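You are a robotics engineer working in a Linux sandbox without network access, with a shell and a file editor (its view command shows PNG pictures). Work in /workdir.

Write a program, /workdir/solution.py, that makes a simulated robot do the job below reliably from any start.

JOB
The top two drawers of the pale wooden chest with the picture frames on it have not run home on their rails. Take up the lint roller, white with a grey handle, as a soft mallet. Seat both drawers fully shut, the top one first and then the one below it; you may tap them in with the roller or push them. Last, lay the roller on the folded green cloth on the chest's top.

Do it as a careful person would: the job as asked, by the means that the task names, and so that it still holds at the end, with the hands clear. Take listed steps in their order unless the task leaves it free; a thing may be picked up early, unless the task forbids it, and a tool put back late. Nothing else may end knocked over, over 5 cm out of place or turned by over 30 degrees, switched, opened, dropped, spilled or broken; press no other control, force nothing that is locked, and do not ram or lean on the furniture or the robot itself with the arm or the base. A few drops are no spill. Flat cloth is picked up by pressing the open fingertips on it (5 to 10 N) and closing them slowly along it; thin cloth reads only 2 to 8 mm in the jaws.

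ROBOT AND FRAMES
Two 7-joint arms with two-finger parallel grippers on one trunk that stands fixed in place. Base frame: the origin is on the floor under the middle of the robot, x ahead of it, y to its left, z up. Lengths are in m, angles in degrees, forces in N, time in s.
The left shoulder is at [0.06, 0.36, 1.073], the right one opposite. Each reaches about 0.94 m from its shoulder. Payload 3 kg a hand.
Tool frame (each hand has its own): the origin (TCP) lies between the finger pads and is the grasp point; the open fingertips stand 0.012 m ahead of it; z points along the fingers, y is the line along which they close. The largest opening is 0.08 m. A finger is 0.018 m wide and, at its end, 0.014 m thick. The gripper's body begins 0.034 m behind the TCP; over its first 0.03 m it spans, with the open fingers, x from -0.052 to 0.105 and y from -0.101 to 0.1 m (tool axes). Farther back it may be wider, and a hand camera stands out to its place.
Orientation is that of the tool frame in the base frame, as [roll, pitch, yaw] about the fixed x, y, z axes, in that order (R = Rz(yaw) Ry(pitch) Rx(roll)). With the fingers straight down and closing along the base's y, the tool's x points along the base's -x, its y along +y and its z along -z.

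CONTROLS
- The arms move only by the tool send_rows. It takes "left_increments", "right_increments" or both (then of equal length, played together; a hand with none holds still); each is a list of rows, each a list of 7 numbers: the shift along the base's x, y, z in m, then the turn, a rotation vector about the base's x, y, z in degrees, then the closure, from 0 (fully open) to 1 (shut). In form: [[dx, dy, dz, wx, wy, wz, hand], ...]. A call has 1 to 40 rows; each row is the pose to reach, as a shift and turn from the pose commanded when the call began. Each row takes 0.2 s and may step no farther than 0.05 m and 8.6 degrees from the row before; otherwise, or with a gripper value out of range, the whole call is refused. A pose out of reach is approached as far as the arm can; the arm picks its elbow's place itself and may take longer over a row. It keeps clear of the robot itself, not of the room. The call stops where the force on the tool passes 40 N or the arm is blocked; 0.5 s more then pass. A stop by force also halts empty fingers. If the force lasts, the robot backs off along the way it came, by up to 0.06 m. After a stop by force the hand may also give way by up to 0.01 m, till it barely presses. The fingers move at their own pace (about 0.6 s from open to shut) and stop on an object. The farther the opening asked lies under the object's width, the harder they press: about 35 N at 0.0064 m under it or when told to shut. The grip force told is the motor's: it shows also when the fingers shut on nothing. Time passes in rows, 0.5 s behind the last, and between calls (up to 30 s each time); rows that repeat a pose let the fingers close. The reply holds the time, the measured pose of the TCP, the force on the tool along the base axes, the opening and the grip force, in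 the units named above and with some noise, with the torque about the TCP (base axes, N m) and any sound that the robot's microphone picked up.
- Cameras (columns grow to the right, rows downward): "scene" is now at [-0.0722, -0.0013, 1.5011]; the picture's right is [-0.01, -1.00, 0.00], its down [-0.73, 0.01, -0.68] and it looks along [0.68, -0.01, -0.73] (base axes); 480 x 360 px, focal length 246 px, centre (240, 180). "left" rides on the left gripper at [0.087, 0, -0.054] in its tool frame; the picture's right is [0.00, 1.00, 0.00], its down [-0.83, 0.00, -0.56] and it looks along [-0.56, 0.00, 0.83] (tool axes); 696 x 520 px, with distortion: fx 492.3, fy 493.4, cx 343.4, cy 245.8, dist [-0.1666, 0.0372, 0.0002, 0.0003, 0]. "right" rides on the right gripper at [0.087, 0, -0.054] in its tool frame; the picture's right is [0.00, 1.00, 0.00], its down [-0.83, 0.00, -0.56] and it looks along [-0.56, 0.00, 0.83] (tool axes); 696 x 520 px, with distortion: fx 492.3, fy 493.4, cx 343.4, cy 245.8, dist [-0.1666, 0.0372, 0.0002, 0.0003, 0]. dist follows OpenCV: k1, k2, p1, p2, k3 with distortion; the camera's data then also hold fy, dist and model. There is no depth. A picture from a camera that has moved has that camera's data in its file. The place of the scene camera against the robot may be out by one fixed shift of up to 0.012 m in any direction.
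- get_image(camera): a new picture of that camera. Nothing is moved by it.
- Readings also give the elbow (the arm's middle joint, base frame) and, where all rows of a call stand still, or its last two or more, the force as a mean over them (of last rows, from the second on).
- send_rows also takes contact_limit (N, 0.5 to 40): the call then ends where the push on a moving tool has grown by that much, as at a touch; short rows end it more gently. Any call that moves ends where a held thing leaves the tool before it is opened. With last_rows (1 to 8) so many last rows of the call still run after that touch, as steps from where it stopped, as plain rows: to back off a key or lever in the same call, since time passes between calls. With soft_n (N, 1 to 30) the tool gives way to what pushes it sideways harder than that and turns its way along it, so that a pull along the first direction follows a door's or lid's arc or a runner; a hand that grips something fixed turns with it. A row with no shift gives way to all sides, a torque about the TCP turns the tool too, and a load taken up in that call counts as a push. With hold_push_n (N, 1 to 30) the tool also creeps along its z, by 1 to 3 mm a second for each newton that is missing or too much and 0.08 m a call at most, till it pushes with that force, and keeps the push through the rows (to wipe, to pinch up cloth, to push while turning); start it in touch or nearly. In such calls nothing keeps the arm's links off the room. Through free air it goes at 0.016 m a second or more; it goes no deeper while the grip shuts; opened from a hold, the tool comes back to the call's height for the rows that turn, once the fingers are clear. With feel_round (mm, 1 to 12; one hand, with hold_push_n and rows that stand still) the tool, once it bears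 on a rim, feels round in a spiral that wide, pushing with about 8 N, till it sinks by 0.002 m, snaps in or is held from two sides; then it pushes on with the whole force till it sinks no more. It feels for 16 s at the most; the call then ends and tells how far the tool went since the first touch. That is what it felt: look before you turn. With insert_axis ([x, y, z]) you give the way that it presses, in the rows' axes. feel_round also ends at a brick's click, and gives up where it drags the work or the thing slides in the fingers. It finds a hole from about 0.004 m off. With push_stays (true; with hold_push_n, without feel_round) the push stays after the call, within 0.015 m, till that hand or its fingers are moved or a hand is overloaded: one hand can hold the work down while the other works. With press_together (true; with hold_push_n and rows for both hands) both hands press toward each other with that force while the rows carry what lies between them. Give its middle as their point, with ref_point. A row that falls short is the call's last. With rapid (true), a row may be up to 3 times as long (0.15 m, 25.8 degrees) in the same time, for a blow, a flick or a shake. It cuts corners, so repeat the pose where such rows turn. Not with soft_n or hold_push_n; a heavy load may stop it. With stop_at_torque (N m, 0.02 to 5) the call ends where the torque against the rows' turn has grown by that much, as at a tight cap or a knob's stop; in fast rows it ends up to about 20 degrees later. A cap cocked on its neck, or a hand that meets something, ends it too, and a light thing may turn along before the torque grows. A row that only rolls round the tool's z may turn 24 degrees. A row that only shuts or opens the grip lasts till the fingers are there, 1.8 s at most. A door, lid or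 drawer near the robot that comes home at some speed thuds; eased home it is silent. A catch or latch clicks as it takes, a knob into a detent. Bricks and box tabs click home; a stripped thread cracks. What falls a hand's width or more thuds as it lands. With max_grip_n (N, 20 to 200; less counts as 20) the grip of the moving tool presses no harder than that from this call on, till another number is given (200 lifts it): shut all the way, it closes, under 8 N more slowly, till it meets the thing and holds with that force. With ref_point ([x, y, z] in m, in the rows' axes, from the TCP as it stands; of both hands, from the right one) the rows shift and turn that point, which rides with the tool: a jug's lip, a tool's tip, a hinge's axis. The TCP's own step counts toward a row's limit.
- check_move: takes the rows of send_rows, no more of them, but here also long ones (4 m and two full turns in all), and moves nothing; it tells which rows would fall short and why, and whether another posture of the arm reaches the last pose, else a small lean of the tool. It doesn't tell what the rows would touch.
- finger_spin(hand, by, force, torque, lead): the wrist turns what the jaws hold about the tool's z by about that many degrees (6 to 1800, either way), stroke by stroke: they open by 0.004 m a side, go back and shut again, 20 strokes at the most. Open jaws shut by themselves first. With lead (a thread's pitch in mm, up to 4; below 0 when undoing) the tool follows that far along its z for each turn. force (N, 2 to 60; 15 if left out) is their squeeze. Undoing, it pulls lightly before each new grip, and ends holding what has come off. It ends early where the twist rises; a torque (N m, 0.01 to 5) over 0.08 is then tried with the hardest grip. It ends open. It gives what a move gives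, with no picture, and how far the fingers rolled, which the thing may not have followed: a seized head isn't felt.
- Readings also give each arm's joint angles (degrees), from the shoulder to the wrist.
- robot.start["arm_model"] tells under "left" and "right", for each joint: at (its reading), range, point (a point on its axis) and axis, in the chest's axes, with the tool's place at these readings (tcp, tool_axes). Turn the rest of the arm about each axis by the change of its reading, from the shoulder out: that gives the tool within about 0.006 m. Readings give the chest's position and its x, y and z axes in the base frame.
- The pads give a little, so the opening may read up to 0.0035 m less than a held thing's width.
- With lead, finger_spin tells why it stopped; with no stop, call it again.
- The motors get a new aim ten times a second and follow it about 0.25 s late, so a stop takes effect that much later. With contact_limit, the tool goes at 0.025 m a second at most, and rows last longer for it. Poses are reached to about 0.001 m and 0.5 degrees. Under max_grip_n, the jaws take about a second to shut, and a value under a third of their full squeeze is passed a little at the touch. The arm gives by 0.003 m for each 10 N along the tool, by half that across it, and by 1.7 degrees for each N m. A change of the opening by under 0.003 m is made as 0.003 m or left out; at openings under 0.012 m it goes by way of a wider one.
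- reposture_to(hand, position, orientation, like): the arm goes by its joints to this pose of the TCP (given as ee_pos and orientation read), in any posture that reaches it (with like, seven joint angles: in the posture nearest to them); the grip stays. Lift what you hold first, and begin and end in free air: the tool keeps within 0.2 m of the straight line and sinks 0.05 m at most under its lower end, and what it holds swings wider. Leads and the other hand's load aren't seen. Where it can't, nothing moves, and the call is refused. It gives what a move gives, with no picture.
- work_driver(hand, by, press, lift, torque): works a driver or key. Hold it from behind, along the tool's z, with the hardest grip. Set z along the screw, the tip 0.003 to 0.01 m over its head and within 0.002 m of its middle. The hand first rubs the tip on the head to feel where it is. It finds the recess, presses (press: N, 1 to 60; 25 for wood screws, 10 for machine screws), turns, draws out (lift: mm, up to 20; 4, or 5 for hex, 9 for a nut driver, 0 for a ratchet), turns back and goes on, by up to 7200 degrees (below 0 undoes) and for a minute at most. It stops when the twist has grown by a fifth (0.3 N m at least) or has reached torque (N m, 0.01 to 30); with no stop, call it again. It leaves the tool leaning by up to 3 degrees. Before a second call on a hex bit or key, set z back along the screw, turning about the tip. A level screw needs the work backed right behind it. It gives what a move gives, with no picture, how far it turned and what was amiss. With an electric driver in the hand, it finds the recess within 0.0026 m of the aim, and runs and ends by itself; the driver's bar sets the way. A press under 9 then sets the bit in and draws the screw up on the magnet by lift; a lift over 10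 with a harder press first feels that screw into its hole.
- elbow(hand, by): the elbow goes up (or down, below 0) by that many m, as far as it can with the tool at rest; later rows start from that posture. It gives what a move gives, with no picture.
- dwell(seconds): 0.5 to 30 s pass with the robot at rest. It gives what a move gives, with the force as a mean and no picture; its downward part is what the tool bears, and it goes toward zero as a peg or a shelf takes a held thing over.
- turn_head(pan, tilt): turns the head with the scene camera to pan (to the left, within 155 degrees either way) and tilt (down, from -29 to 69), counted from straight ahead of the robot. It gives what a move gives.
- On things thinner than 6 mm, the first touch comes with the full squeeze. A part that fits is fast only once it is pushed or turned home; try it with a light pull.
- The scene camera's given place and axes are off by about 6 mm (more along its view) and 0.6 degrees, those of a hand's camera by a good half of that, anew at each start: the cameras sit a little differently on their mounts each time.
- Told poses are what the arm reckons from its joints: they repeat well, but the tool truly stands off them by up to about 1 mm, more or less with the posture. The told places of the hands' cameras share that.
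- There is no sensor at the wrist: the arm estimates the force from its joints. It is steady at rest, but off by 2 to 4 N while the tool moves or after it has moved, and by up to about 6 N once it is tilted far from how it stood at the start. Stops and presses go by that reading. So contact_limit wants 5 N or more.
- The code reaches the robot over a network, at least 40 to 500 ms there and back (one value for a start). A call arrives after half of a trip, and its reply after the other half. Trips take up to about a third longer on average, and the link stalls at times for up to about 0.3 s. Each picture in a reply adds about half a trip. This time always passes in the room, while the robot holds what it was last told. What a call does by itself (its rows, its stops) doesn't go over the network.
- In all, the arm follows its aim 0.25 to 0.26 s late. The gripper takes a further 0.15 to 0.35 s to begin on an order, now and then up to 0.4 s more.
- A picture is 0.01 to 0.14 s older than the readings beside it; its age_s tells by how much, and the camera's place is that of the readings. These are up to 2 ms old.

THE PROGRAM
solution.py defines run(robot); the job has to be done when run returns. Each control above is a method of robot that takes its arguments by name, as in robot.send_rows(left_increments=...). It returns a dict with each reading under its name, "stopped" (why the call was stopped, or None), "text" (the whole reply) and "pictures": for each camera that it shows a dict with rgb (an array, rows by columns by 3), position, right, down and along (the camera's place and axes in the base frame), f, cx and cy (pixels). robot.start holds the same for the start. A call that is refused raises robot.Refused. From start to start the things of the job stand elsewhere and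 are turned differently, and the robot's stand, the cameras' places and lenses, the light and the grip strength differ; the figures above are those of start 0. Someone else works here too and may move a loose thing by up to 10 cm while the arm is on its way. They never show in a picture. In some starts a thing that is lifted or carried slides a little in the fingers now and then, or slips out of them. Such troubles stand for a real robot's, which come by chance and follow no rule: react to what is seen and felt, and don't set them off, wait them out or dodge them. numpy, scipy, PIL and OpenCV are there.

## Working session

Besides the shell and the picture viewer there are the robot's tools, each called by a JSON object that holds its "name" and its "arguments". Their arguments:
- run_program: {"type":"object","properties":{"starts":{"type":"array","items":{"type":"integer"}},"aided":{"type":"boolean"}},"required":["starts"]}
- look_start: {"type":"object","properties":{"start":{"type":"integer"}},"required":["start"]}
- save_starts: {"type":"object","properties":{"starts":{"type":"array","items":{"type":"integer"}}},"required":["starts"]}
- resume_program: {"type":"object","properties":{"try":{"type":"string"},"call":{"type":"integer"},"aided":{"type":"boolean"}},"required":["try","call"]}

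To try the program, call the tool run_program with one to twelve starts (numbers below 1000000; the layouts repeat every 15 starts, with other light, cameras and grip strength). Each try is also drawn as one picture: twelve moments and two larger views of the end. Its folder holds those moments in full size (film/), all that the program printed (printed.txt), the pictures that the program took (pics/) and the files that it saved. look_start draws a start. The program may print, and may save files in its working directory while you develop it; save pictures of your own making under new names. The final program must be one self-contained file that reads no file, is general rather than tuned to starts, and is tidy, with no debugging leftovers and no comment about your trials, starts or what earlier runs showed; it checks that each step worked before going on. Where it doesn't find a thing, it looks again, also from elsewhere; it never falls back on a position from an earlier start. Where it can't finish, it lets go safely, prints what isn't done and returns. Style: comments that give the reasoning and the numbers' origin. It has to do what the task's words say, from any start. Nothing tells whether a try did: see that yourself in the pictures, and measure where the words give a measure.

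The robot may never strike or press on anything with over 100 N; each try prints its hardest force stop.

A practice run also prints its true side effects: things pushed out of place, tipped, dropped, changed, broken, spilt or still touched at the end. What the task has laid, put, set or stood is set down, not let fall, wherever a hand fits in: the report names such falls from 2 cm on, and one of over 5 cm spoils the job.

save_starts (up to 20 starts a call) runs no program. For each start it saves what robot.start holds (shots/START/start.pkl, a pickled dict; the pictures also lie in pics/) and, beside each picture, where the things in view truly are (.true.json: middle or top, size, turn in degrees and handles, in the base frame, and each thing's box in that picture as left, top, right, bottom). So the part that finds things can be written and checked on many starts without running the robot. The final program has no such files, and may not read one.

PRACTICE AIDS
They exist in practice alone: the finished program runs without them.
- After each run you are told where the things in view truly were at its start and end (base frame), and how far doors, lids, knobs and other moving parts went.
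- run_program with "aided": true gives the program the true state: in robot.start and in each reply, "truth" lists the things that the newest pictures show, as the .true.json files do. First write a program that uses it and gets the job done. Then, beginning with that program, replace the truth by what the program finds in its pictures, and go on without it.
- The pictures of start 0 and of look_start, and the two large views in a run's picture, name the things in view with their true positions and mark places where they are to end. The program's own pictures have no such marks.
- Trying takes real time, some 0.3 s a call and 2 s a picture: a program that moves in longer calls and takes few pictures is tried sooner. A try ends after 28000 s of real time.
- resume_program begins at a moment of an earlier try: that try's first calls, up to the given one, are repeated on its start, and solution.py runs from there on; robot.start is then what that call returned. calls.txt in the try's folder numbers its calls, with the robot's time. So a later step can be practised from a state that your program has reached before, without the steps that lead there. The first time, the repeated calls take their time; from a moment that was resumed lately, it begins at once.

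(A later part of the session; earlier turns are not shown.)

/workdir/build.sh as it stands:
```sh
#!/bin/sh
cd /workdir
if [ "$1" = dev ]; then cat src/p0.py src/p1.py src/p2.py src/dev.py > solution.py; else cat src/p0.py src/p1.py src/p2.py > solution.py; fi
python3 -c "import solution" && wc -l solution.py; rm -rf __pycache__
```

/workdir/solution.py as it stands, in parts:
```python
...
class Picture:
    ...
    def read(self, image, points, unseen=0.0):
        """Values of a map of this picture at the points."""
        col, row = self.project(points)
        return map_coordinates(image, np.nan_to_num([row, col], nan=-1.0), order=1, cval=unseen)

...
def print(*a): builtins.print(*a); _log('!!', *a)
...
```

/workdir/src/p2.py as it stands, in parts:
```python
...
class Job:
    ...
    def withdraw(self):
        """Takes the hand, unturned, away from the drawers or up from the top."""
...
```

```bash
cd /workdir; cat src/p1.py
```

```text
# --------------------------------------------------------------------------- pictures

# A colour is told by its chroma, the logarithms of red and of blue over green, which shade
# leaves alone. These are medians over pictures in different light; each scatters by about 0.06.
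TINTS = {"wood": (0.155, -0.32), "grey": (0.01, -0.02), "blue": (-0.23, 0.03),
         "pink": (0.28, -0.19), "green": (-0.45, -0.55)}


class Picture:
    """A camera's picture, with maps of it that can be read at points in the room."""

    def __init__(self, data, cast=0.0):
        self.data, self.cast = data, cast
        self.eye = np.array(data["position"], float)
        self.axes = np.array([data["right"], data["down"], data["along"]], float)
        log = np.log(cv2.GaussianBlur(np.float32(data["rgb"]), (0, 0), 0.8) + 10.0)   # 10 damps noise
        self.light = log.mean(axis=2)
        self.chroma = log[..., ::2] - log[..., 1:2]

    def project(self, points):
        """Columns and rows of the points; NaN for those behind the camera."""
        d = self.data
        x, y, z = np.moveaxis((points - self.eye) @ self.axes.T, -1, 0)
        z = np.where(z > 0.005, z, np.nan)
        x, y = x / z, y / z
        r2 = np.minimum(x * x + y * y, 3.0)     # far outside, the lens model would fold back
        k1, k2, _, _, k3 = d.get("dist", np.zeros(5))   # the tangential part is under 0.5 px
        bend = 1.0 + r2 * (k1 + r2 * (k2 + r2 * k3))
        return d["f"] * bend * x + d["cx"], d.get("fy", d["f"]) * bend * y + d["cy"]

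    def read(self, image, points, unseen=0.0):
        """Values of a map of this picture at the points."""
        col, row = self.project(points)
        return map_coordinates(image, np.nan_to_num([row, col], nan=-1.0), order=1, cval=unseen)

    def measure_cast(self, chest):
        """Takes the colour cast from the chest's top, if enough of that is in view."""
        top = on_top(chest, 0.01) + TOP * UP
        chroma = np.array([self.read(self.chroma[..., i], top, np.nan) for i in (0, 1)]).T
        chroma = chroma[np.isfinite(chroma[:, 0])]
        if len(chroma) > len(top) / 4:
            # What lies on the wood is colder than it, so take the warmer half. Only about half
            # of the wood's shift is a cast; the rest is saturation, which leaves grey alone.
            warmer = chroma[np.argsort(chroma[:, 0] - chroma[:, 1])[len(chroma) // 2:]]
            self.cast = (np.median(warmer, axis=0) - TINTS["wood"]) / 2

    @cached_property
    def tints(self):
        """For each tint, a map of how surely (0 to 1) it is the one nearest to a pixel."""
        centres = np.float32(np.array(list(TINTS.values())) + self.cast)
        distances = ((self.chroma - centres[:, None, None]) ** 2).sum(axis=-1)
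        return dict(zip(TINTS, softmax(-distances / 0.015, axis=0)))

    @cached_property
    def lines(self):
        return line_maps(self.light, 0.03)


def line_maps(light, faint):
    """Maps of three kinds of lines, as complex numbers: a normal's angle and a strength up to 1.

    "step" points to the brighter side. "edge" (a step either way) and "gap" (a thin dark
    line) hold twice the angle, so that both of their sides agree. Grain and clutter point
    everywhere and average out. A slope of `faint` a pixel is where noise ends.
    """
    def slope(image):
        return np.nan_to_num(np.gradient(image, axis=1) + 1j * np.gradient(image, axis=0))

    def capped(field):
        return field / np.sqrt(np.abs(field) ** 2 + faint ** 2)

    first = slope(light)
    maps = {"step": capped(first), "edge": capped(first) ** 2, "gap": capped(slope(first))}
    return {kind: np.complex64(gaussian_filter(field, 0.8)) for kind, field in maps.items()}


def agreement(kind, field, direction):
    """How well a line map fits lines in this direction (a step is brighter a quarter turn on)."""
    normal = 1j * np.exp(1j * np.angle(direction))
    return (field * np.complex64(normal if kind == "step" else normal ** 2).conj()).real


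# --------------------------------------------------------------------------- the chest

def outline(**kinds):
    """A model: for each kind of line, points 0.025 m apart on its lines and their directions."""
    model = {}
    for kind, lines in kinds.items():
        points, directions = [], []
        for a, b in np.array(lines, float):
            count = round(np.linalg.norm(b - a) / 0.025)
            points += [a + (b - a) * (i + 0.5) / count for i in range(count)]
            directions += [unit(b - a)] * count
        model[kind] = np.array(points), np.array(directions)
    return model


def across(y, z):
    return (-HALF_WIDTH, y, z), (HALF_WIDTH, y, z)


def sides(start, end):
    return [((x, *start), (x, *end)) for x in (-HALF_WIDTH, HALF_WIDTH)]


# The light top ends at the dark inside of the drawer. The upper edge of a drawer's front is
# dark as well, and ends at its light face.
CARCASS = outline(
    step=[across(0.0, TOP)[::-1], across(0.0, TOP - BOARD)[::-1]],
    gap=[across(FACE, z) for z in LOWER_GAPS],
    edge=[across(-DEPTH, TOP), *sides((0.0, TOP), (-DEPTH, TOP)), *sides((FACE, 0.1), (FACE, 0.6))])
FRONTS = [outline(step=[across(FACE, high)], edge=sides((FACE, low), (FACE, high)))
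          for low, high in DRAWERS.values()]
TRAVEL = np.arange(-0.006, 0.1, 0.001)  # how far out a drawer is looked for


def line_match(pictures, spot, model, out=0.0):
    """The summed strength of the pictures' lines that lie along the model's."""
    total = 0.0
    for kind, (points, directions) in model.items():
        points = points + [0.0, out, 0.0]
        ends = spot.at(points), spot.at(points + 0.002 * directions)
        for picture in pictures:
            cols, rows = picture.project(np.array(ends))
            # Rows grow downward, which mirrors the picture against the plan: hence the minus.
            direction = -np.nan_to_num(cols[1] - cols[0] + 1j * (rows[1] - rows[0]))
            total += agreement(kind, picture.read(picture.lines[kind], ends[0]), direction).sum()
    return total


def chest_guesses(pictures, cloth):
    """The best few places for a chest that has the cloth on its top, out of all turns.

    Each level line of the model is compared with the pictures as projected onto its own
    height, so moving the chest only shifts these maps against each other.
    """
    cell, half = 0.008, 80              # 80 cells reach from the origin to any corner
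    span = cell * np.arange(-2 * half, 2 * half)
    xs, ys = np.meshgrid(cloth.x + span, cloth.y + span)
    origins = np.stack([xs, ys, 0 * xs], axis=-1)[half:-half, half:-half]
    # A cell is about a 70th of the distance; finer detail than that would only alias.
    soft = [cv2.GaussianBlur(p.light, (0, 0), p.data["f"] / 250) for p in pictures]

    @cache
    def maps(z):
        plane = np.stack([xs, ys, 0 * xs + z], axis=-1)
        views = [line_maps(p.read(light, plane, np.nan), 0.06) for p, light in zip(pictures, soft)]
        return {kind: sum(view[kind] for view in views) for kind in views[0]}

    def match(model, yaw):
        total = 0.0
        for kind, parts in model.items():
            for point, (dx, dy, dz) in zip(*(turn(yaw).apply(part) for part in parts)):
                if abs(dz) < 0.5:
                    col, row = half + np.rint(point[:2] / cell).astype(int)
                    window = maps(round(point[2], 3))[kind][row:row + 2 * half, col:col + 2 * half]
                    total = total + agreement(kind, window, dx + 1j * dy)
        return total

    peaks = []
    for yaw in np.arange(0.0, 360.0, 2.0):
        shifts = np.rint(np.outer(TRAVEL[::8], turn(yaw).apply([0, -1, 0])[1::-1]) / cell).astype(int)
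        fronts = sum(match(front, yaw) for front in FRONTS)
        total = match(CARCASS, yaw) + np.max([np.roll(fronts, s, axis=(0, 1)) for s in shifts], axis=0)
        x, y, _ = np.moveaxis((cloth.pose().p - origins) @ turn(yaw).as_matrix(), -1, 0)
        holds_cloth = (np.abs(x) < HALF_WIDTH - 0.04) & (np.abs(y + DEPTH / 2) < DEPTH / 2 - 0.04)
        # Seen edge-on, all lines of the front would fit a single upright in the room.
        faces_robot = -origins @ turn(yaw).apply([0, 1, 0]) > 0.15
        total[~(holds_cloth & faces_robot)] = -np.inf
        best = np.unravel_index(total.argmax(), total.shape)
        peaks.append((total[best], Spot(*origins[best][:2], yaw)))
    return [spot for _, spot in sorted(peaks, reverse=True)[:4]]


def fit_chest(pictures, guess):
    """How well the chest's lines match near the guess, and its place there."""
    def score(spot, outs):
        return line_match(pictures, spot, CARCASS) + sum(
            line_match(pictures, spot, front, out) for front, out in zip(FRONTS, outs))

    # The lines are thin and have parallel neighbours, so a climb alone would stick: first try
    # all shifts across the front, then all travels of the drawers, then all shifts along it.
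    spot = max((guess.shifted(0.0, y, yaw) for y in np.arange(-0.03, 0.03, 0.002) for yaw in (-1, 0, 1)),
               key=lambda spot: line_match(pictures, spot, CARCASS))
    outs = [max(TRAVEL, key=lambda out: line_match(pictures, spot, front, out)) for front in FRONTS]
    spot = max((spot.shifted(x, 0.0, 0.0) for x in np.arange(-0.09, 0.09, 0.002)),
               key=lambda spot: score(spot, outs))
    best, match = climb(lambda k: score(Spot(*k[:3]), k[3:]), [*spot, *outs], [0.003, 0.003, 0.5, 0.003, 0.003])
    return match, Spot(*best[:3])


def brightening(picture, chest, y, z):
    """How much brighter the picture gets outward over a line across the chest's front.

    Plain brightness places an edge without bias, and the median ignores an arm in the way.
    """
    line = block((-0.28, 0.28), y, z, 0.01)
    inner, outer = (np.exp(picture.read(picture.light, chest.at(line + [0.0, by, 0.0]))) for by in (-0.002, 0.002))
    return np.median(outer - inner)


def sighted(picture, chest):
    """The chest, shifted onto the top's lower front edge as this one camera sees it.

    Drawers that are measured against that are free of the error in the camera's mounting.
    """
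    return min((chest.shifted(0.0, y, yaw) for y in np.arange(-0.02, 0.02, 0.0005) for yaw in np.arange(-1, 1.01, 0.1)),
               key=lambda spot: brightening(picture, spot, 0.0, TOP - BOARD))


def drawer_out(picture, chest, name):
    """How far the drawer stands out, by the upper edge of its face; good to about 2 mm."""
    return max(TRAVEL, key=lambda out: brightening(picture, chest, FACE + out, DRAWERS[name][1]))


# --------------------------------------------------------------------------- the loose things

def rims(width, height, offsets):
    """Points on the outlines of a level rectangle that is grown by each of the offsets."""
    square = block((-1, 1), (-1, 1), 0, 0.34)
    square = square[np.abs(square).max(axis=1) == 1]
    return np.vstack([square * [width / 2 + by, height / 2 + by, 0.0] for by in offsets])


def frame_marks(name):
    width, height, _, border = FRAMES[name]
    upright = Pose(TOP * UP, tilt(90.0 - FRAME_LEAN, 0.0))
    inside, edge, outside = (
        upright.at(rims(width, height, border * np.array(offsets)) + [0.0, height / 2, 0.0])
        for offsets in ((-1.2, -1.8), (-0.2, -0.7), (0.3, 1.0)))
    if name == "beige":                 # its border is like the wood, but its picture is white
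        return [("grey", 1.0, inside), ("grey", -1.0, edge), ("wood", -0.5, inside), ("blue", -0.5, inside)]
    return [(name, 1.0, edge), (name, -1.0, outside)]


def roller_marks(height):
    head, handle = (0.02, 0.1), (-0.095, -0.015)
    beside = [block(xs, side * y, height, 0.02) for xs, y in ((head, 0.042), (handle, 0.027))
              for side in (-1, 1)]
    return [("grey", 0.5, block(head, (-0.016, 0.016), height, 0.02)),
            ("grey", 0.5, block(handle, 0.0, height, 0.02)),
            ("grey", -1.0, np.vstack([*beside, [(-0.125, 0.0, height), (0.135, 0.0, height)]]))]


# Marks say which tint is wanted (weight > 0) or unwanted at which points of a thing's frame.
# A perfect match in one picture scores 1; what is hidden or out of view scores 0.
# The cloth's sides are green too, so from any side its green is centred on its mid height.
CLOTH_INSIDE, CLOTH_OUTSIDE = (rims(CLOTH_SIDE, CLOTH_SIDE, offsets) + (TOP + CLOTH_TOP) / 2 * UP
                               for offsets in ((-0.004, -0.015, -0.04), (0.008, 0.02, 0.04)))
CLOTH_MARKS = [("green", 1.0, CLOTH_INSIDE), ("wood", -0.5, CLOTH_INSIDE), ("green", -1.0, CLOTH_OUTSIDE)]


def tint_match(pictures, marks, origins, yaw):
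    """The marks' score at each of the origins, summed over the pictures."""
    return sum(weight * p.read(p.tints[tint], origins[:, None] + turn(yaw).apply(points)).mean(axis=1)
               for tint, weight, points in marks for p in pictures)


def scan(pictures, marks, origins, yaws):
    """The spot where the marks fit best, and its score."""
    scores = np.array([tint_match(pictures, marks, origins, yaw) for yaw in yaws])
    i, j = np.unravel_index(scores.argmax(), scores.shape)
    best, score = climb(lambda k: tint_match(pictures, marks, np.array([[*k[:2], 0.0]]), k[2])[0],
                        [*origins[j, :2], yaws[i]], [0.008, 0.008, 6.0])
    return Spot(*best), score


def on_top(chest, step):
    return chest.at(block((-HALF_WIDTH, HALF_WIDTH), (-DEPTH, 0.0), 0.0, step))


def find_cloth(pictures, origins):
    cloth, score = scan(pictures, CLOTH_MARKS, origins, range(0, 90, 30))
    return cloth if score > 0.5 else None


def find_frames(pictures, chest):
    """The frames in view, each by the middle of its lower front edge. They face into the room."""
    yaws = chest.yaw + np.arange(90, 271, 20)
    found = {name: scan(pictures, frame_marks(name), on_top(chest, 0.015), yaws) for name in FRAMES}
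    return {name: spot for name, (spot, score) in found.items() if score > 0.15}


def silhouette(picture, roller):
    """The mask of the pixels that the roller covers at this pose."""
    xs, widths = np.array(PROFILE).T[:, :, None]
    heights = np.where(widths < HEAD_RADIUS, np.minimum(widths, HANDLE_HEIGHT / 2), widths)
    around = np.linspace(0.0, 2 * np.pi, 24, endpoint=False)
    points = np.stack(np.broadcast_arrays(xs, widths * np.cos(around), heights * np.sin(around)), axis=-1)
    rings = np.stack(picture.project(points @ roller.R.as_matrix().T + roller.p), axis=-1)
    mask = np.zeros(picture.light.shape, np.uint8)
    for pair in np.concatenate([rings[:-1], rings[1:]], axis=1):
        if np.abs(pair).max() < 4000:   # else it lies beside or behind the camera
            cv2.fillConvexPoly(mask, cv2.convexHull(np.int32(pair * 16)), 1, shift=4)
    return mask


def fit_outline(picture, pose_of, guesses, steps):
    """The values for which the roller's pose fits best, and the share of its outline that shows.

    The map is the grey less its own blur. So only the contrast at the outline counts, and
    grey things behind the roller cannot draw it toward them.
    """
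    def sharp(image):                   # the blur spans about 4 mm on the roller
        return image - cv2.GaussianBlur(image, (0, 0), 0.004 * picture.data["f"] / distance)

    def score(values):
        mask = silhouette(picture, pose_of(*values))
        return cv2.mean(contrast, mask)[0] * cv2.countNonZero(mask)

    distance = np.linalg.norm(pose_of(*guesses[0]).p - picture.eye)
    contrast = sharp(picture.tints["grey"])
    best = max(guesses, key=score)
    for _ in range(2):                  # the second climb mends a simplex that collapsed early
        best, match = climb(score, best, steps)
    mask = np.float32(silhouette(picture, pose_of(*best)))
    return best, match / max((mask * sharp(mask)).sum(), 1.0)


def fit_roller(picture, guess):
    """The lying roller's pose near the guess, and the share of its outline that shows there."""
    def lying(*spot):
        return Spot(*spot).pose(guess.p[2])

    spot, share = fit_outline(picture, lying, [(*guess.p[:2], guess.yaw)], [0.004, 0.004, 2.0])
    return lying(*spot), share


def fit_droop(picture, waist, yaw):
    """How far the head of the roller that is held there hangs down, and the share that shows."""
    def held(droop, slide, rise, far):  # rise and far take up the errors of the camera
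        R = turn(yaw) * tilt(0.0, -droop)
        return Pose(waist + far * unit(waist - picture.eye) + R.apply([slide - WAIST, 0.0, rise]), R)

    # The hand's body stops the roller about 15 degrees up or 55 down, and the head 0.023 m back.
    guesses = list(product(range(-15, 56, 4), (-0.015, 0.0, 0.015), np.linspace(-0.015, 0.015, 5), (0.0, 0.025)))
    (droop, *_), share = fit_outline(picture, held, guesses, [2.0, 0.003, 0.003, 0.015])
    return droop, share


def handle_width(picture):
    """How many columns the handle fills in the picture of the hand that holds it."""
    return np.count_nonzero(np.median(picture.tints["grey"], axis=0) > 0.5)


def over_cloth(cloth, point, margin=0.0):
    return np.abs(cloth.local(point)[:2]).max() < CLOTH_SIDE / 2 - margin


def find_roller(picture, chest, cloth):
    """The pose of the roller on the chest's top, or on the cloth if its head lies over that."""
    guess, score = scan([picture], roller_marks(TOP + HEAD_RADIUS), on_top(chest, 0.01), range(0, 360, 10))
    roller = guess.pose(TOP + HEAD_RADIUS)
    if over_cloth(cloth, roller.at(HEAD)):      # then it is higher, and nearer along the same ray
        ray = picture.eye - roller.p
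        roller = roller.moved(ray / ray[2] * (CLOTH_TOP - TOP))
    roller, share = fit_roller(picture, roller)
    # The roller scores near 1 and shows over half of its outline; other grey things show less.
    return roller if score > 0.6 and share > 0.35 else None
```

```bash
cd /workdir; cat src/p2.py
```

```text
# --------------------------------------------------------------------------- the arms

FINGERS_DOWN = Rotation.from_euler("y", 180, degrees=True)
CAMERA_AT, CAMERA_TILT = np.array([0.087, 0.0, -0.054]), 34.0   # a hand's camera on its tool
FINGERTIP = 0.012                       # the fingers reach this far past the TCP
OPEN, HALF_OPEN, SHUT = 0.0, 0.35, 1.0  # half open leaves 0.014 m on each side of the waist
# The hand in its own frame: body, camera stalk, wrist and half open fingers.
HAND = np.vstack([block((-0.03, 0.03), (-0.102, 0.102), (-0.125, -0.034), 0.03),
                  block((-0.052, 0.112), (-0.018, 0.018), (-0.08, -0.045), 0.03),
                  block((-0.045, 0.045), (-0.045, 0.045), (-0.29, -0.125), 0.045),
                  block((-0.009, 0.009), (-0.04, 0.04), (-0.034, FINGERTIP), 0.03)])
FULL_STRETCH = 0.705                    # from the shoulder to the wrist, with the elbow a little bent
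WRIST_TURN = 150.0                      # the last joint's range to either side, less 14 to spare


class Setback(Exception):
    """A step has not worked, so the job has to take stock."""


class DeadEnd(Exception):
    """Trying again would not help."""


class Arm:
    def __init__(self, robot, side, state):
        self.robot, self.side, self.state = robot, side, state
        self.closure, self.pressed_to = OPEN, None
        model = robot.start["arm_model"][side]
        self.shoulder = np.array(model["point"][0]) + robot.start["chest position"]
        # The hand's turn, from straight out, in the middle of the last joint's range.
        self.mid_turn = np.mean(model["range"][6]) * (1 if side == "left" else -1)

    @property
    def pose(self):
        return Pose(np.array(self.state[f"{self.side}_ee_pos"]),
                    Rotation.from_euler("xyz", self.state[f"{self.side}_orientation"], degrees=True))

    @property
    def commanded(self):
        """The pose from which rows count; only a load keeps the hand from it."""
        return self.pressed_to or self.pose

    @property
    def gap(self):
        return self.state[f"{self.side}_finger_gap"]

    def homeward(self, point):
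        """The level direction from a point to the shoulder."""
        return unit((self.shoulder - point) * [1.0, 1.0, 0.0])

    def mid_yaw(self, pose):
        return heading(pose.p - self.shoulder) + self.mid_turn

    def yaw_and_lean(self, pose):
        """The hand's turn about the vertical, counted so that it never passes the joint's stop."""
        R = pose.R * FINGERS_DOWN.inv()
        yaw = np.degrees(2 * np.arctan2(*R.as_quat()[2:]))
        middle = self.mid_yaw(pose)
        return np.array([middle + wrap(yaw - middle), *(turn(-yaw) * R).as_rotvec(degrees=True)])

    def path(self, way, step, spin=7.0, start=None):
        """Poses on straight lines through the way's, at most step and spin apart."""
        poses = []
        for a, b in zip([start or self.commanded, *way], way):
            from_a, to_b = self.yaw_and_lean(a), self.yaw_and_lean(b)
            count = int(max(np.linalg.norm(b.p - a.p) / step, np.linalg.norm(to_b - from_a) / spin)) + 1
            for t in np.arange(1, count + 1) / count:
                yaw, *lean = from_a + t * (to_b - from_a)
                poses.append(Pose(a.p + t * (b.p - a.p),
                                  turn(yaw) * Rotation.from_rotvec(lean, degrees=True) * FINGERS_DOWN))
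        return poses

    def rows(self, poses):
        now = self.commanded
        rows = [[*(pose.p - now.p), *(pose.R * now.R.inv()).as_rotvec(degrees=True), self.closure] for pose in poses]
        return {f"{self.side}_increments": np.array(rows).tolist()}

    def stretch(self, pose):
        """The distance from the shoulder to the wrist, 0.207 m behind and 0.088 m beside the TCP."""
        axis = pose.R.apply(UP)
        wrist = pose.p - 0.207 * axis - self.shoulder
        return np.hypot(np.linalg.norm(np.cross(wrist, axis)) - 0.088, wrist @ axis)

    def twist(self, pose):
        """How far the last joint is from the middle of its range."""
        return abs(self.yaw_and_lean(pose)[0] - self.mid_yaw(pose))

    def in_range(self, way):
        """A quick test of reach, for sorting out many ways."""
        return all(self.stretch(pose) < FULL_STRETCH and self.twist(pose) < WRIST_TURN for pose in way)

    def reaches(self, way):
        if not self.in_range(way):
            return False
        return "would fall short" not in self.robot.check_move(**self.rows(self.path(way, 0.4, 60.0)))["text"]

    def send(self, poses, **options):
        """Plays up to 40 poses in one call, and tells why that was stopped, if it was."""
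        self.state.update(self.robot.send_rows(**self.rows(poses), **options))
        self.pressed_to = None
        return self.state["stopped"]

    def feel(self, poses, limit):
        """A move that ends where the push has grown by the limit. Tells whether it ended so."""
        if self.send(poses, contact_limit=limit):
            return True
        self.pressed_to = poses[-1]
        return False

    def go(self, way, step=0.03):
        """A move through free air, which has to arrive."""
        poses = self.path(way, step)
        for part in (poses[i:i + 40] for i in range(0, len(poses), 40)):
            stopped = self.send(part)
            if stopped or np.linalg.norm(self.pose.p - part[-1].p) > 0.015:
                raise Setback(stopped or f"the {self.side} hand fell short of its aim")

    def grip(self, closure):
        self.closure = closure
        self.send([self.pose] * 6)      # the fingers need up to 1.2 s, with their delay


def view(eye, target):
    """The hand's pose that puts its camera at the eye and aims it at the target."""
    ray = target - eye
    lean = np.degrees(np.arctan2(np.hypot(*ray[:2]), -ray[2])) - CAMERA_TILT
    R = turn(heading(ray)) * tilt(0.0, lean) * FINGERS_DOWN
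    return Pose(eye - R.apply(CAMERA_AT), R)


# The roller may pivot in the fingers at any time, head down. At 23 degrees its handle's tip meets
# the hand's camera, which as a rule stops it. Held the other way round it would pivot twice as
# far, so that hold only serves to turn it where it lies.
MOST_LEAN = 28.0                        # with more, the camera would be lower than the roller
SAG = 30.0                              # the pivoting that every move leaves room for
REACH = HALF_LENGTH - WAIST             # from the grip to the end of the head


class Hold(NamedTuple):
    """How the hand holds the roller's waist."""
    flip: float                         # 0 with the handle under the camera, 180 with the head
    lean: float                         # the hand's lean toward the handle's tip

    def tool(self, waist, yaw, roll=0.0, pitch=0.0):
        """The hand's pose for the roller at this place and turn, with its head raised by pitch."""
        return Pose(waist, turn(yaw) * tilt(roll, pitch) * tilt(0.0, self.lean) * turn(self.flip) * FINGERS_DOWN)

    def body(self):
        """Points of the hand and of the roller, both as taken and drooping, in the hand's frame."""
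        roller = block((-HALF_LENGTH - WAIST, REACH), *[(-HEAD_RADIUS, HEAD_RADIUS)] * 2, 0.052)
        return np.vstack([HAND, *(Hold(self.flip, droop).tool(np.zeros(3), 0.0).inverse().at(roller)
                                  for droop in (self.lean, SAG))])


# --------------------------------------------------------------------------- the job

CARRY = TOP + 0.13                      # here a head that droops by SAG is 0.02 m above the cloth
SKIM = 0.015                            # lifted so, the fingers and the handle clear the cloth
CLEAR = TOP + 0.22                      # here the hand's body is higher than the tallest frame
# High on the top drawer, so that a drooping head still misses the one below; and beside the knobs.
PUSH_HEIGHTS, PUSH_ASIDE = {"top": 0.985, "second": 0.845}, 0.12
# The pushes that a drawer may get: each one's force, and how far the drawer may seem to stand out
# after it. A drawer takes up to 25 N, the force reading is good to 4 N, and the robot halts at 40.
# Every further push that is stopped leaves less doubt that the rest is the camera's error.
PUSHES = ((30.0, 0.0035), (32.0, 0.0045), (34.0, 0.0055), (36.0, 0.0065))
AJAR = 0.008                            # more than any error of the camera
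GIVE = 0.0006                           # across the tool the arm yields this far to each newton


class Job:
    def __init__(self, robot):
        self.robot, self.state = robot, dict(robot.start)
        self.arms = [Arm(robot, side, self.state) for side in ("left", "right")]
        self.casts, self.frames = {}, {}
        self.arm, self.watcher = self.arms
        self.chest = self.front = self.cloth = self.hold = self.handle_seen = None
        self.pushes_left = {name: list(PUSHES) for name in DRAWERS}
        self.seated = dict.fromkeys(DRAWERS, False)
        self.laid = False

    def look(self, camera):
        self.state.update(self.robot.get_image(camera=camera))
        return Picture(self.state["pictures"][camera], self.casts.get(camera, 0.0))

    def at(self, aside, out, height):
        """A point of the chest's frame, with x counted toward the working arm."""
        return self.chest.at([aside * np.sign(self.chest.local(self.arm.shoulder)[0]), out, height])

    # ----------------------------------------------------------------------- looking

    def find_chest(self):
        """Finds the chest from afar, takes both hands' cameras to it and fits it from there."""
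        pictures = [Picture(data) for data in self.robot.start["pictures"].values()]
        for pan in (None, 0, 40, -40, 80, -80):
            if pan is not None:
                self.robot.turn_head(pan=pan, tilt=40)
                pictures.append(self.look("scene"))
            cloth = find_cloth(pictures, block((0.1, 1.3), (-1.1, 1.1), 0.0, 0.025))
            if cloth is None:
                continue
            # The chest's lines match with 130 or more at either stage.
            match, self.chest = max(fit_chest(pictures, guess) for guess in chest_guesses(pictures, cloth))
            if match < 100:
                continue
            self.arm, self.watcher = sorted(self.arms, key=lambda arm: np.linalg.norm(arm.shoulder - cloth.pose().p))
            self.post_watcher()
            self.aim_at(self.at(0.17, -0.2, TOP))
            close = [self.look(self.watcher.side), self.look(self.arm.side)]
            match, self.chest = fit_chest(close, self.chest)
            if match > 110:
                self.front = sighted(close[0], self.chest)
                return
            pictures += close
        raise DeadEnd("the chest with the green cloth was not found")

    def post_watcher(self):
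        """Puts the idle hand's camera before and above the fronts, out of the other arm's way."""
        places = product(np.arange(-0.3, 0.61, 0.05), (0.52, 0.58), (1.38, 1.33))
        for place in sorted(places, key=lambda p: abs(p[0] + 0.05) + p[1] - p[2]):
            pose = view(self.at(*place), self.at(-0.05, 0.0, 0.97))
            roomy = np.linalg.norm((pose.p - self.watcher.shoulder)[:2]) > 0.28     # else it folds up
            if roomy and self.watcher.reaches([pose]):
                return self.watcher.go([pose])
        raise Setback("no place was found from which to watch the drawers")

    def aim_at(self, target, swing=0.0):
        """Aims the working hand's camera at a point of the top, from where it sees half of that."""
        self.arm.closure = OPEN
        for back in (0.28, 0.34, 0.22, 0.40, 0.16):
            pose = view(target + back * turn(swing).apply(self.arm.homeward(target)) + 0.39 * UP, target)
            if self.arm.reaches([pose]):
                return self.arm.go([pose])

    def survey(self):
        """Finds the cloth, the frames and the roller, from other places too if need be."""
        self.withdraw()
        for aside, out, swing in ((0.17, -0.2, 0), (0.17, -0.1, 35), (0.17, -0.3, -35), (0.0, -0.15, 0), (-0.15, -0.2, 0)):
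            self.aim_at(self.at(aside, out, TOP), swing)
            pictures = {camera: self.look(camera) for camera in (self.arm.side, self.watcher.side, "scene")}
            for camera, picture in pictures.items():
                picture.measure_cast(self.chest)
                self.casts[camera] = picture.cast
            own = pictures[self.arm.side]
            self.cloth = find_cloth([own], on_top(self.chest, 0.02)) or self.cloth
            roller = self.cloth and find_roller(own, self.chest, self.cloth)
            if roller:
                self.frames |= find_frames(pictures.values(), self.chest)
                return roller
        raise DeadEnd("the roller and the cloth were not both found on the chest")

    # ----------------------------------------------------------------------- planning

    def crowding(self, body, way):
        """A cost for passing the frames or the wall nearer than 0.03 m; 6 at a touch."""
        points = np.vstack([pose.at(body) for pose in self.arm.path(way, 0.04, 20.0, start=way[0])])
        gaps = [self.chest.local(points)[:, 1].min() + DEPTH]
        for name, spot in self.frames.items():
            width, height, depth, _ = FRAMES[name]
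            x, y, z = (spot.local(points) - TOP * UP).T
            before = z * np.tan(np.radians(FRAME_LEAN)) - y
            beyond = np.array([np.abs(x) - width / 2, np.maximum(before, y - depth), z - height])
            gaps.append((np.linalg.norm(beyond.clip(min=0.0), axis=0) + beyond.max(axis=0).clip(max=0.0)).min())
        return 200.0 * max(0.03 - min(gaps), 0.0)

    def turning_place(self, R, height=CARRY):
        """Over the chest's near front corner, where the roller can be swung round freely."""
        return Pose(self.at(0.23, 0.10, height), R)

    def way_up(self, pose):
        """From among the things on the top to above them, drawing in to stay within reach."""
        return [pose.moved(-0.06 * pose.R.apply(UP)),
                pose.moved((CLEAR - pose.p[2]) * UP + 0.1 * self.arm.homeward(pose.p))]

    def showing_place(self, height, R=None):
        """Before the fronts, clear of open drawers; by default upright, with the roller side-on."""
        along = heading(self.at(-1.0, 0.0, 0.0) - self.at(0.0, 0.0, 0.0))
        return Pose(self.at(0.2, 0.24, height), turn(along) * FINGERS_DOWN if R is None else R)

    def pushing(self, name, out):
        """The hand's pose with the roller level and its end this far before a shut drawer's face.

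        Only a push along the roller cannot buckle it in the fingers. The end is wide enough to
        bear a slant of 11 degrees. Some of that is used to ease the wrist, and a little to raise
        the head, which can only sink.
        """
        waist = self.at(PUSH_ASIDE, FACE + REACH + out, PUSH_HEIGHTS[name])
        poses = [self.hold.tool(waist, self.chest.yaw - 90.0 + slant, pitch=2.0) for slant in (-6, 6)]
        return min(poses, key=self.arm.twist)
< truncated lines 289-291 >
....

        The cloth may be at the end of the arm's reach; leaning the hand brings the wrist nearer.
        """
        ways, body = [], hold.body()
        for yaw, roll, pitch, back in product(range(0, 360, 15), (0, -10, 10, -20, 20), (0, 7, 14), (0.015, 0.04)):
            # The head bears the weight, so it goes nearer to the cloth's middle than the handle.
            waist = Spot(self.cloth.x, self.cloth.y, yaw).at([WAIST - back, 0.0, CLOTH_TOP + HEAD_RADIUS])
            down = hold.tool(waist, yaw, roll, pitch)
            sag = REACH * np.sin(np.radians(SAG - hold.lean - pitch))
            way = [self.turning_place(down.R), down.moved(max(sag + 0.01, 0.045) * UP), down]
            if hold.lean + pitch <= MOST_LEAN and self.arm.in_range(way):
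                off_diagonal = abs(wrap(4 * (yaw - self.cloth.yaw - 45.0))) / 360.0
                strain = 20.0 * max(self.arm.stretch(down) - 0.64, 0.0)
                room = max(self.crowding(body, way), self.crowding(HAND, [down, *self.way_up(down)]))
                ways.append(((roll / 10) ** 2 + pitch / 7 + back / 0.0125 + off_diagonal + strain + room, way))
        return sorted(ways, key=lambda option: option[0])

    def inset(self, point):
        """How far the point lies inside the top's front and side edges."""
        x, y, _ = self.chest.local(point)
        return min(HALF_WIDTH - abs(x), -y)

    def bare_places(self):
        """Poses of the roller near the top's front, with its head on the wood and clear of the cloth."""
        for aside, out, yaw in product(np.arange(0.02, 0.25, 0.04), (-0.05, -0.09, -0.13), range(0, 360, 20)):
            roller = Pose(self.at(aside, out, TOP + HEAD_RADIUS), turn(yaw))
            axis = roller.at(block((-HALF_LENGTH, HALF_LENGTH), 0.0, 0.0, 0.03))
            if self.inset(axis[-1]) > 0.045 and not any(over_cloth(self.cloth, point, -0.04) for point in axis):
                yield roller

    def parkings(self, droop):
        """Ways to set a drooping roller down on the bare top, as (cost, poses), best first.

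        The hand's lean makes up for a part of the droop. For the rest it comes down on an arc about
        the head's lower rim, so that the roller pivots back without sliding.
        """
        ways = []
        for roller, hold in product(self.bare_places(), (Hold(0, 0), Hold(0, 10), Hold(0, 20))):
            rim = roller.at([HALF_LENGTH, 0.0, -HEAD_RADIUS])
            arc = [hold.tool(rim + (roller.R * tilt(0.0, -angle)).apply([-REACH, 0.0, HEAD_RADIUS]), roller.yaw)
                   for angle in np.linspace(max(droop, SAG) - hold.lean, 0.0, 4)]
            way = [self.turning_place(arc[0].R, max(CARRY, arc[0].p[2] + 0.04)), arc[0].moved(0.04 * UP), *arc]
            again = Hold(0, 0).tool(arc[-1].p + 0.09 * UP, roller.yaw)
            if self.arm.in_range([again, *way]):
                strain = 20.0 * max(self.arm.stretch(way[1]) - 0.64, 0.0) + self.arm.twist(again) / 90
                brink = 20.0 * max(0.1 - self.inset(roller.p), 0.0)
                ways.append((strain + brink - hold.lean / 20 + self.crowding(hold.body(), way), way))
        return sorted(ways, key=lambda option: option[0])

    def swings(self, hold, roll, roller):
        """Ways to turn the roller about its head till it can be held the right way round."""
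        ways, head = [], roller.at(HEAD)
        for by in range(-120, 121, 15):
            yaws = roller.yaw + by * np.linspace(0.0, 1.0, 4)
            waists = [head + turn(yaw).apply([WAIST, 0.0, 0.0] - HEAD) for yaw in yaws]
            way = [hold.tool(waist + SKIM * UP, yaw, roll) for waist, yaw in zip(waists, yaws)]
            again = Hold(0, 0).tool(waists[-1], yaws[-1])
            if self.arm.in_range([*way, again]):
                room = self.crowding(hold.body(), way) + self.crowding(HAND, [again, again.moved(0.09 * UP)])
                ways.append((abs(by) / 90 + max(self.arm.twist(again) - 110.0, 0.0) / 20 + room, way))
        return sorted(ways, key=lambda option: option[0])

    def first_in_reach(self, ways):
        return next((way for _, way in ways if self.arm.reaches(way)), None)

    def plan_grasp(self, roller):
        """The hold and roll that keep best clear of the frames and suit what comes after."""
        options = []
        for flip, lean in product((0, 180), (0, 10, -10)):
            hold = Hold(flip, lean)
            layings = self.layings(hold)[:1] if not flip else None
            for roll in (0, -8, 8, -16, 16):    # any more, and a fingertip would meet the top
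                grasp = hold.tool(roller.at([WAIST, 0.0, 0.0]), roller.yaw, roll)
                way = [self.way_up(grasp)[1], grasp.moved(0.09 * UP), grasp]
                onward = [] if flip else [way[1], self.turning_place(grasp.R)]
                if self.arm.in_range(way + onward):
                    effort = flip / 45 + abs(lean) / 7 + abs(roll) / 12 + self.crowding(HAND, way + onward)
                    for cost, _ in self.swings(hold, roll, roller)[:1] if flip else layings:
                        options.append((effort + cost / 2, hold, roll, way, onward))
        for _, hold, roll, way, onward in sorted(options, key=lambda option: option[0]):
            if self.arm.reaches(way + onward):
                return hold, roll, way
        raise Setback("the roller is out of reach")

    # ----------------------------------------------------------------------- handling

    @property
    def holding(self):
        return self.arm.closure == SHUT and self.arm.gap > 0.012    # half of the waist's width

    def carry(self, way, step=0.03):
        self.arm.go(way, step)
        if not self.holding:
            raise Setback("the roller has slipped out of the fingers")

    def withdraw(self):
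        """Takes the hand, unturned, away from the drawers or up from the top."""
        if self.arm.closure == SHUT and not self.holding:
            self.arm.grip(HALF_OPEN)
        pose = self.arm.pose
        if pose.p[2] < TOP:
            self.arm.go([self.showing_place(pose.p[2], pose.R), self.showing_place(CARRY, pose.R)])
        elif self.holding:
            self.carry([pose.moved(max(CARRY - 0.02 - pose.p[2], 0.0) * UP), self.turning_place(pose.R)])
        elif pose.p[2] < CLEAR:
            self.arm.go(self.way_up(pose), 0.02)

    def check_roller(self, roller, least_share):
        """The roller's pose as the hand sees it now; someone may have moved it meanwhile."""
        seen, share = fit_roller(self.look(self.arm.side), roller)
        along, aside, _ = np.abs(roller.inverse().at(seen.at([WAIST, 0.0, 0.0])) - [WAIST, 0.0, 0.0])
        if share < least_share or along > 0.03 or aside > 0.012 or abs(wrap(seen.yaw - roller.yaw)) > 10.0:
            raise Setback("the roller is not where it was seen")
        return seen

    def take(self, roller):
        self.hold, roll, (over, near, _) = self.plan_grasp(roller)
        self.arm.closure = HALF_OPEN
        self.arm.go([over, near])
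        roller = self.check_roller(roller, 0.25)
        grasp = self.hold.tool(roller.at([WAIST, 0.0, 0.0]), roller.yaw, roll)
        self.arm.feel(self.arm.path([grasp.moved(0.05 * UP), grasp], 0.004), 8.0)
        if np.linalg.norm(self.arm.pose.p - grasp.p) > FINGERTIP - 0.004:
            raise Setback("the hand met something on its way down to the roller")
        self.check_roller(roller, 0.12)     # this close, only a piece of the outline shows
        self.arm.grip(SHUT)
        if not 0.017 < self.arm.gap < 0.0275:   # the waist reads 0.023, the rest of the handle 0.029
            self.arm.grip(HALF_OPEN)
            raise Setback("the fingers did not close on the roller's waist")
        self.laid = False
        if self.hold.flip:
            self.turn_round(roller, roll)
        else:
            self.carry([grasp.moved(0.09 * UP)], 0.01)

    def turn_round(self, roller, roll):
        """Swings the roller's handle round, just above the top, and lets go again."""
        way = self.first_in_reach(self.swings(self.hold, roll, roller))
        if way:
            self.arm.feel(self.arm.path(way, 0.01, 5.0), 10.0)
        self.set_down(self.arm.pose.moved((roller.p[2] - self.arm.pose.p[2]) * UP))

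    def inspect(self):
        """Shows the roller to the watching camera and notes how it sits. Gives the picture."""
        if self.arm.pose.p[2] > TOP:
            self.carry([self.turning_place(self.arm.pose.R), self.showing_place(CARRY)])
        self.carry([self.showing_place(PUSH_HEIGHTS["top"])])
        self.handle_seen = handle_width(self.look(self.arm.side))
        picture = self.look(self.watcher.side)
        droop, share = fit_droop(picture, self.arm.pose.p, self.arm.pose.yaw + 180.0)
        if share > 0.25:                # the hand hides the handle, so about 0.45 shows
            if droop > MOST_LEAN:
                self.park(droop)
                raise Setback("the roller had pivoted too far in the fingers")
            self.hold = Hold(0, droop)
        return picture

    def line_up(self, name, out):
        """Takes the roller before a drawer that stands this far out, and sees that it is still level."""
        self.carry([self.pushing(name, out + 0.03)])
        for _ in range(2):
            # The handle looms 2.4% wider for each degree that the head sinks; 5 degrees do no harm.
            if abs(handle_width(self.look(self.arm.side)) - self.handle_seen) < 0.12 * self.handle_seen:
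                return
            self.inspect()
            self.carry([self.pushing(name, out + 0.03)])

    def push(self, name, home, limit):
        """Pushes the drawer home, and tells whether the force stopped the hand."""
        # One call from free air, so that the limit counts from no force. The stop comes 0.25 s
        # late, so the end goes at 7 mm a second. It aims past home by what the arm gives, and by
        # 0.015 m for the roller's sliding back and the error in the chest's place.
        quick = self.arm.path([self.pushing(name, home + 0.01)], 0.025)
        slow = self.arm.path([self.pushing(name, home - GIVE * limit - 0.015)], 0.0014, start=quick[-1])
        return self.arm.feel(quick + slow, limit)

    def shut_drawers(self):
        """A drawer counts as seated once the force has stopped the hand and it is seen to be home."""
        picture, home = self.inspect(), 0.0
        for name in DRAWERS:
            while not self.seated[name]:
                if not self.pushes_left[name]:
                    raise DeadEnd(f"the {name} drawer does not go home")
                self.line_up(name, home + drawer_out(picture, self.front, name))
                limit, allowed = self.pushes_left[name].pop(0)
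                stopped = self.push(name, home, limit)
                end = self.chest.local(self.arm.pose.p)[1] - FACE - REACH
                self.carry([self.pushing(name, 0.06)])
                picture = self.inspect()
                out = drawer_out(picture, self.front, name)
                self.seated[name] = stopped and out < allowed
                # A push that fell short tells where the hand will be once the drawer is home.
                home = 0.0 if self.seated[name] else np.clip(end - out, -0.025, 0.01)

    def set_down(self, pose):
        """Lowers the roller till it lies level at this pose of the hand, and lets go."""
        quick = self.arm.path([pose.moved(SKIM * UP)], 0.01)
        slow = self.arm.path([pose.moved(-0.025 * UP)], 0.002, start=quick[-1])     # even if the cloth is gone
        self.arm.feel(quick + slow, 6.0)
        if self.holding and self.arm.pose.p[2] > pose.p[2] + 0.005:
            # A drooping head touches early, and about 8 N pivots it back.
            self.arm.feel(self.arm.path([pose], 0.0025), 20.0)
        # The roller may have slid down till the fingertips only just pinch its handle.
        if self.holding and self.arm.pose.p[2] > pose.p[2] + FINGERTIP + HANDLE_HEIGHT / 2:
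            raise Setback("something is in the way of setting the roller down")
        self.arm.grip(HALF_OPEN)

    def park(self, droop):
        """Sets the roller down on the bare top, from where it can be taken anew."""
        self.withdraw()
        way = self.first_in_reach(self.parkings(droop))
        if way is None:
            raise DeadEnd("there is no room to set the roller down")
        self.carry(way[:2])
        self.arm.feel(self.arm.path([*way[2:-1], way[-1].moved(SKIM * UP)], 0.01), 20.0)
        self.set_down(way[-1])

    def lay(self):
        self.withdraw()
        self.carry([self.turning_place(self.arm.pose.R)])
        way = self.first_in_reach(self.layings(self.hold))
        if way is None:
            raise DeadEnd("the cloth is out of reach")
        self.carry(way[:2])
        self.set_down(way[2])

    # ----------------------------------------------------------------------- the whole

    def undone(self):
        return ([f"shutting the {name} drawer" for name in DRAWERS if not self.seated[name]]
                + ([] if self.laid else ["laying the roller on the cloth"]))

    def take_stock(self):
        """With the hand empty and clear, sees what is done. Gives the roller's pose."""
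        roller = self.survey()
        picture = self.look(self.watcher.side)
        for name in DRAWERS:
            self.seated[name] = self.seated[name] and drawer_out(picture, self.front, name) < AJAR
        self.laid = all(over_cloth(self.cloth, point, 0.012) for point in (roller.p, roller.at(HEAD)))
        return roller

    def work(self):
        """Goes on from whatever state the things are found in, till it sees the job done."""
        for _ in range(10):
            try:
                if self.front is None:
                    self.find_chest()
                if self.holding:
                    self.withdraw()
                else:
                    roller = self.take_stock()
                    if not self.undone():
                        return
                    self.take(roller)
                if self.holding:
                    if not all(self.seated.values()):
                        self.shut_drawers()
                    self.lay()
            except (Setback, self.robot.Refused) as why:
                print(f"Setback: {why}.")
        raise DeadEnd("there were too many setbacks")

    def let_go(self):
        """Parks a roller that is still held, and clears the hand away."""
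        if self.hold is None:
            return
        try:
            if self.holding:
                self.park(self.hold.lean)
            self.withdraw()
        except (Setback, DeadEnd, self.robot.Refused) as why:
            print(f"The hand could not be cleared away: {why}.")


def run(robot):
    job = Job(robot)
    try:
        job.work()
        print("Both drawers are shut and the roller lies on the cloth.")
    except DeadEnd as why:
        job.let_go()
        print(f"Stopped, because {why}. Not done: {', '.join(job.undone())}.")
```

```bash
cd /workdir; sed -n 283,296p src/p2.py; ./build.sh; python3 -m pyflakes solution.py 2>&1 | head; awk 'length>120 {print FILENAME": "FNR": "length}' solution.py; python3 - <<'E'
import ast,re
s=open('solution.py').read()
t=ast.parse(s)
names=set()
for n in ast.walk(t):
    if isinstance(n,(ast.FunctionDef,ast.ClassDef)): names.add(n.name)
for n in t.body:
    if isinstance(n,ast.Assign):
        for x in ast.walk(n.targets[0]):
            if isinstance(x,ast.Name): names.add(x.id)
    if isinstance(n,(ast.Import,ast.ImportFrom)):
        for a in n.names: names.add(a.asname or a.name)
for k in sorted(names):
    c=len(re.findall(r'\b'+k+r'\b',s))
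    if c<2: print('unused',k)
E
grep -n -i -E "start [0-9]|trial|earlier|run [0-9]|debug|open\(|pickle|truth" solution.py
```

```text
        bear a slant of 11 degrees. Some of that is used to ease the wrist, and a little to raise
        the head, which can only sink.
        """
        waist = self.at(PUSH_ASIDE, FACE + REACH + out, PUSH_HEIGHTS[name])
        poses = [self.hold.tool(waist, self.chest.yaw - 90.0 + slant, pitch=2.0) for slant in (-6, 6)]
        return min(poses, key=self.arm.twist)

    def layings(self, hold):
        """Ways to lay the roller on the cloth, as (cost, poses), best first.

        The cloth may be at the end of the arm's reach; leaning the hand brings the wrist nearer.
        """
        ways, body = [], hold.body()
        for yaw, roll, pitch, back in product(range(0, 360, 15), (0, -10, 10, -20, 20), (0, 7, 14), (0.015, 0.04)):
1055 solution.py
python3.13: No module named pyflakes
solution.py: 719: 123
unused run
```

```bash
cd /workdir; python3 - <<'E'
p='src/p2.py'
s=open(p).read()
old="""        self.withdraw()
        for aside, out, swing in ((0.17, -0.2, 0), (0.17, -0.1, 35), (0.17, -0.3, -35), (0.0, -0.15, 0), (-0.15, -0.2, 0)):
"""
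new="""        self.withdraw()
        views = ((0.17, -0.2, 0), (0.17, -0.1, 35), (0.17, -0.3, -35), (0.0, -0.15, 0), (-0.15, -0.2, 0))
        for aside, out, swing in views:
"""
assert old in s
open(p,'w').write(s.replace(old,new))
E
./build.sh; awk 'length>120 {print FILENAME": "FNR": "length}' solution.py; tail -12 solution.py; md5sum solution.py
```

```text
1056 solution.py
        except (Setback, DeadEnd, self.robot.Refused) as why:
            print(f"The hand could not be cleared away: {why}.")


def run(robot):
    job = Job(robot)
    try:
        job.work()
        print("Both drawers are shut and the roller lies on the cloth.")
    except DeadEnd as why:
        job.let_go()
        print(f"Stopped, because {why}. Not done: {', '.join(job.undone())}.")
e465cdceae671ebcd1047e62d27ca4f1  solution.py
```

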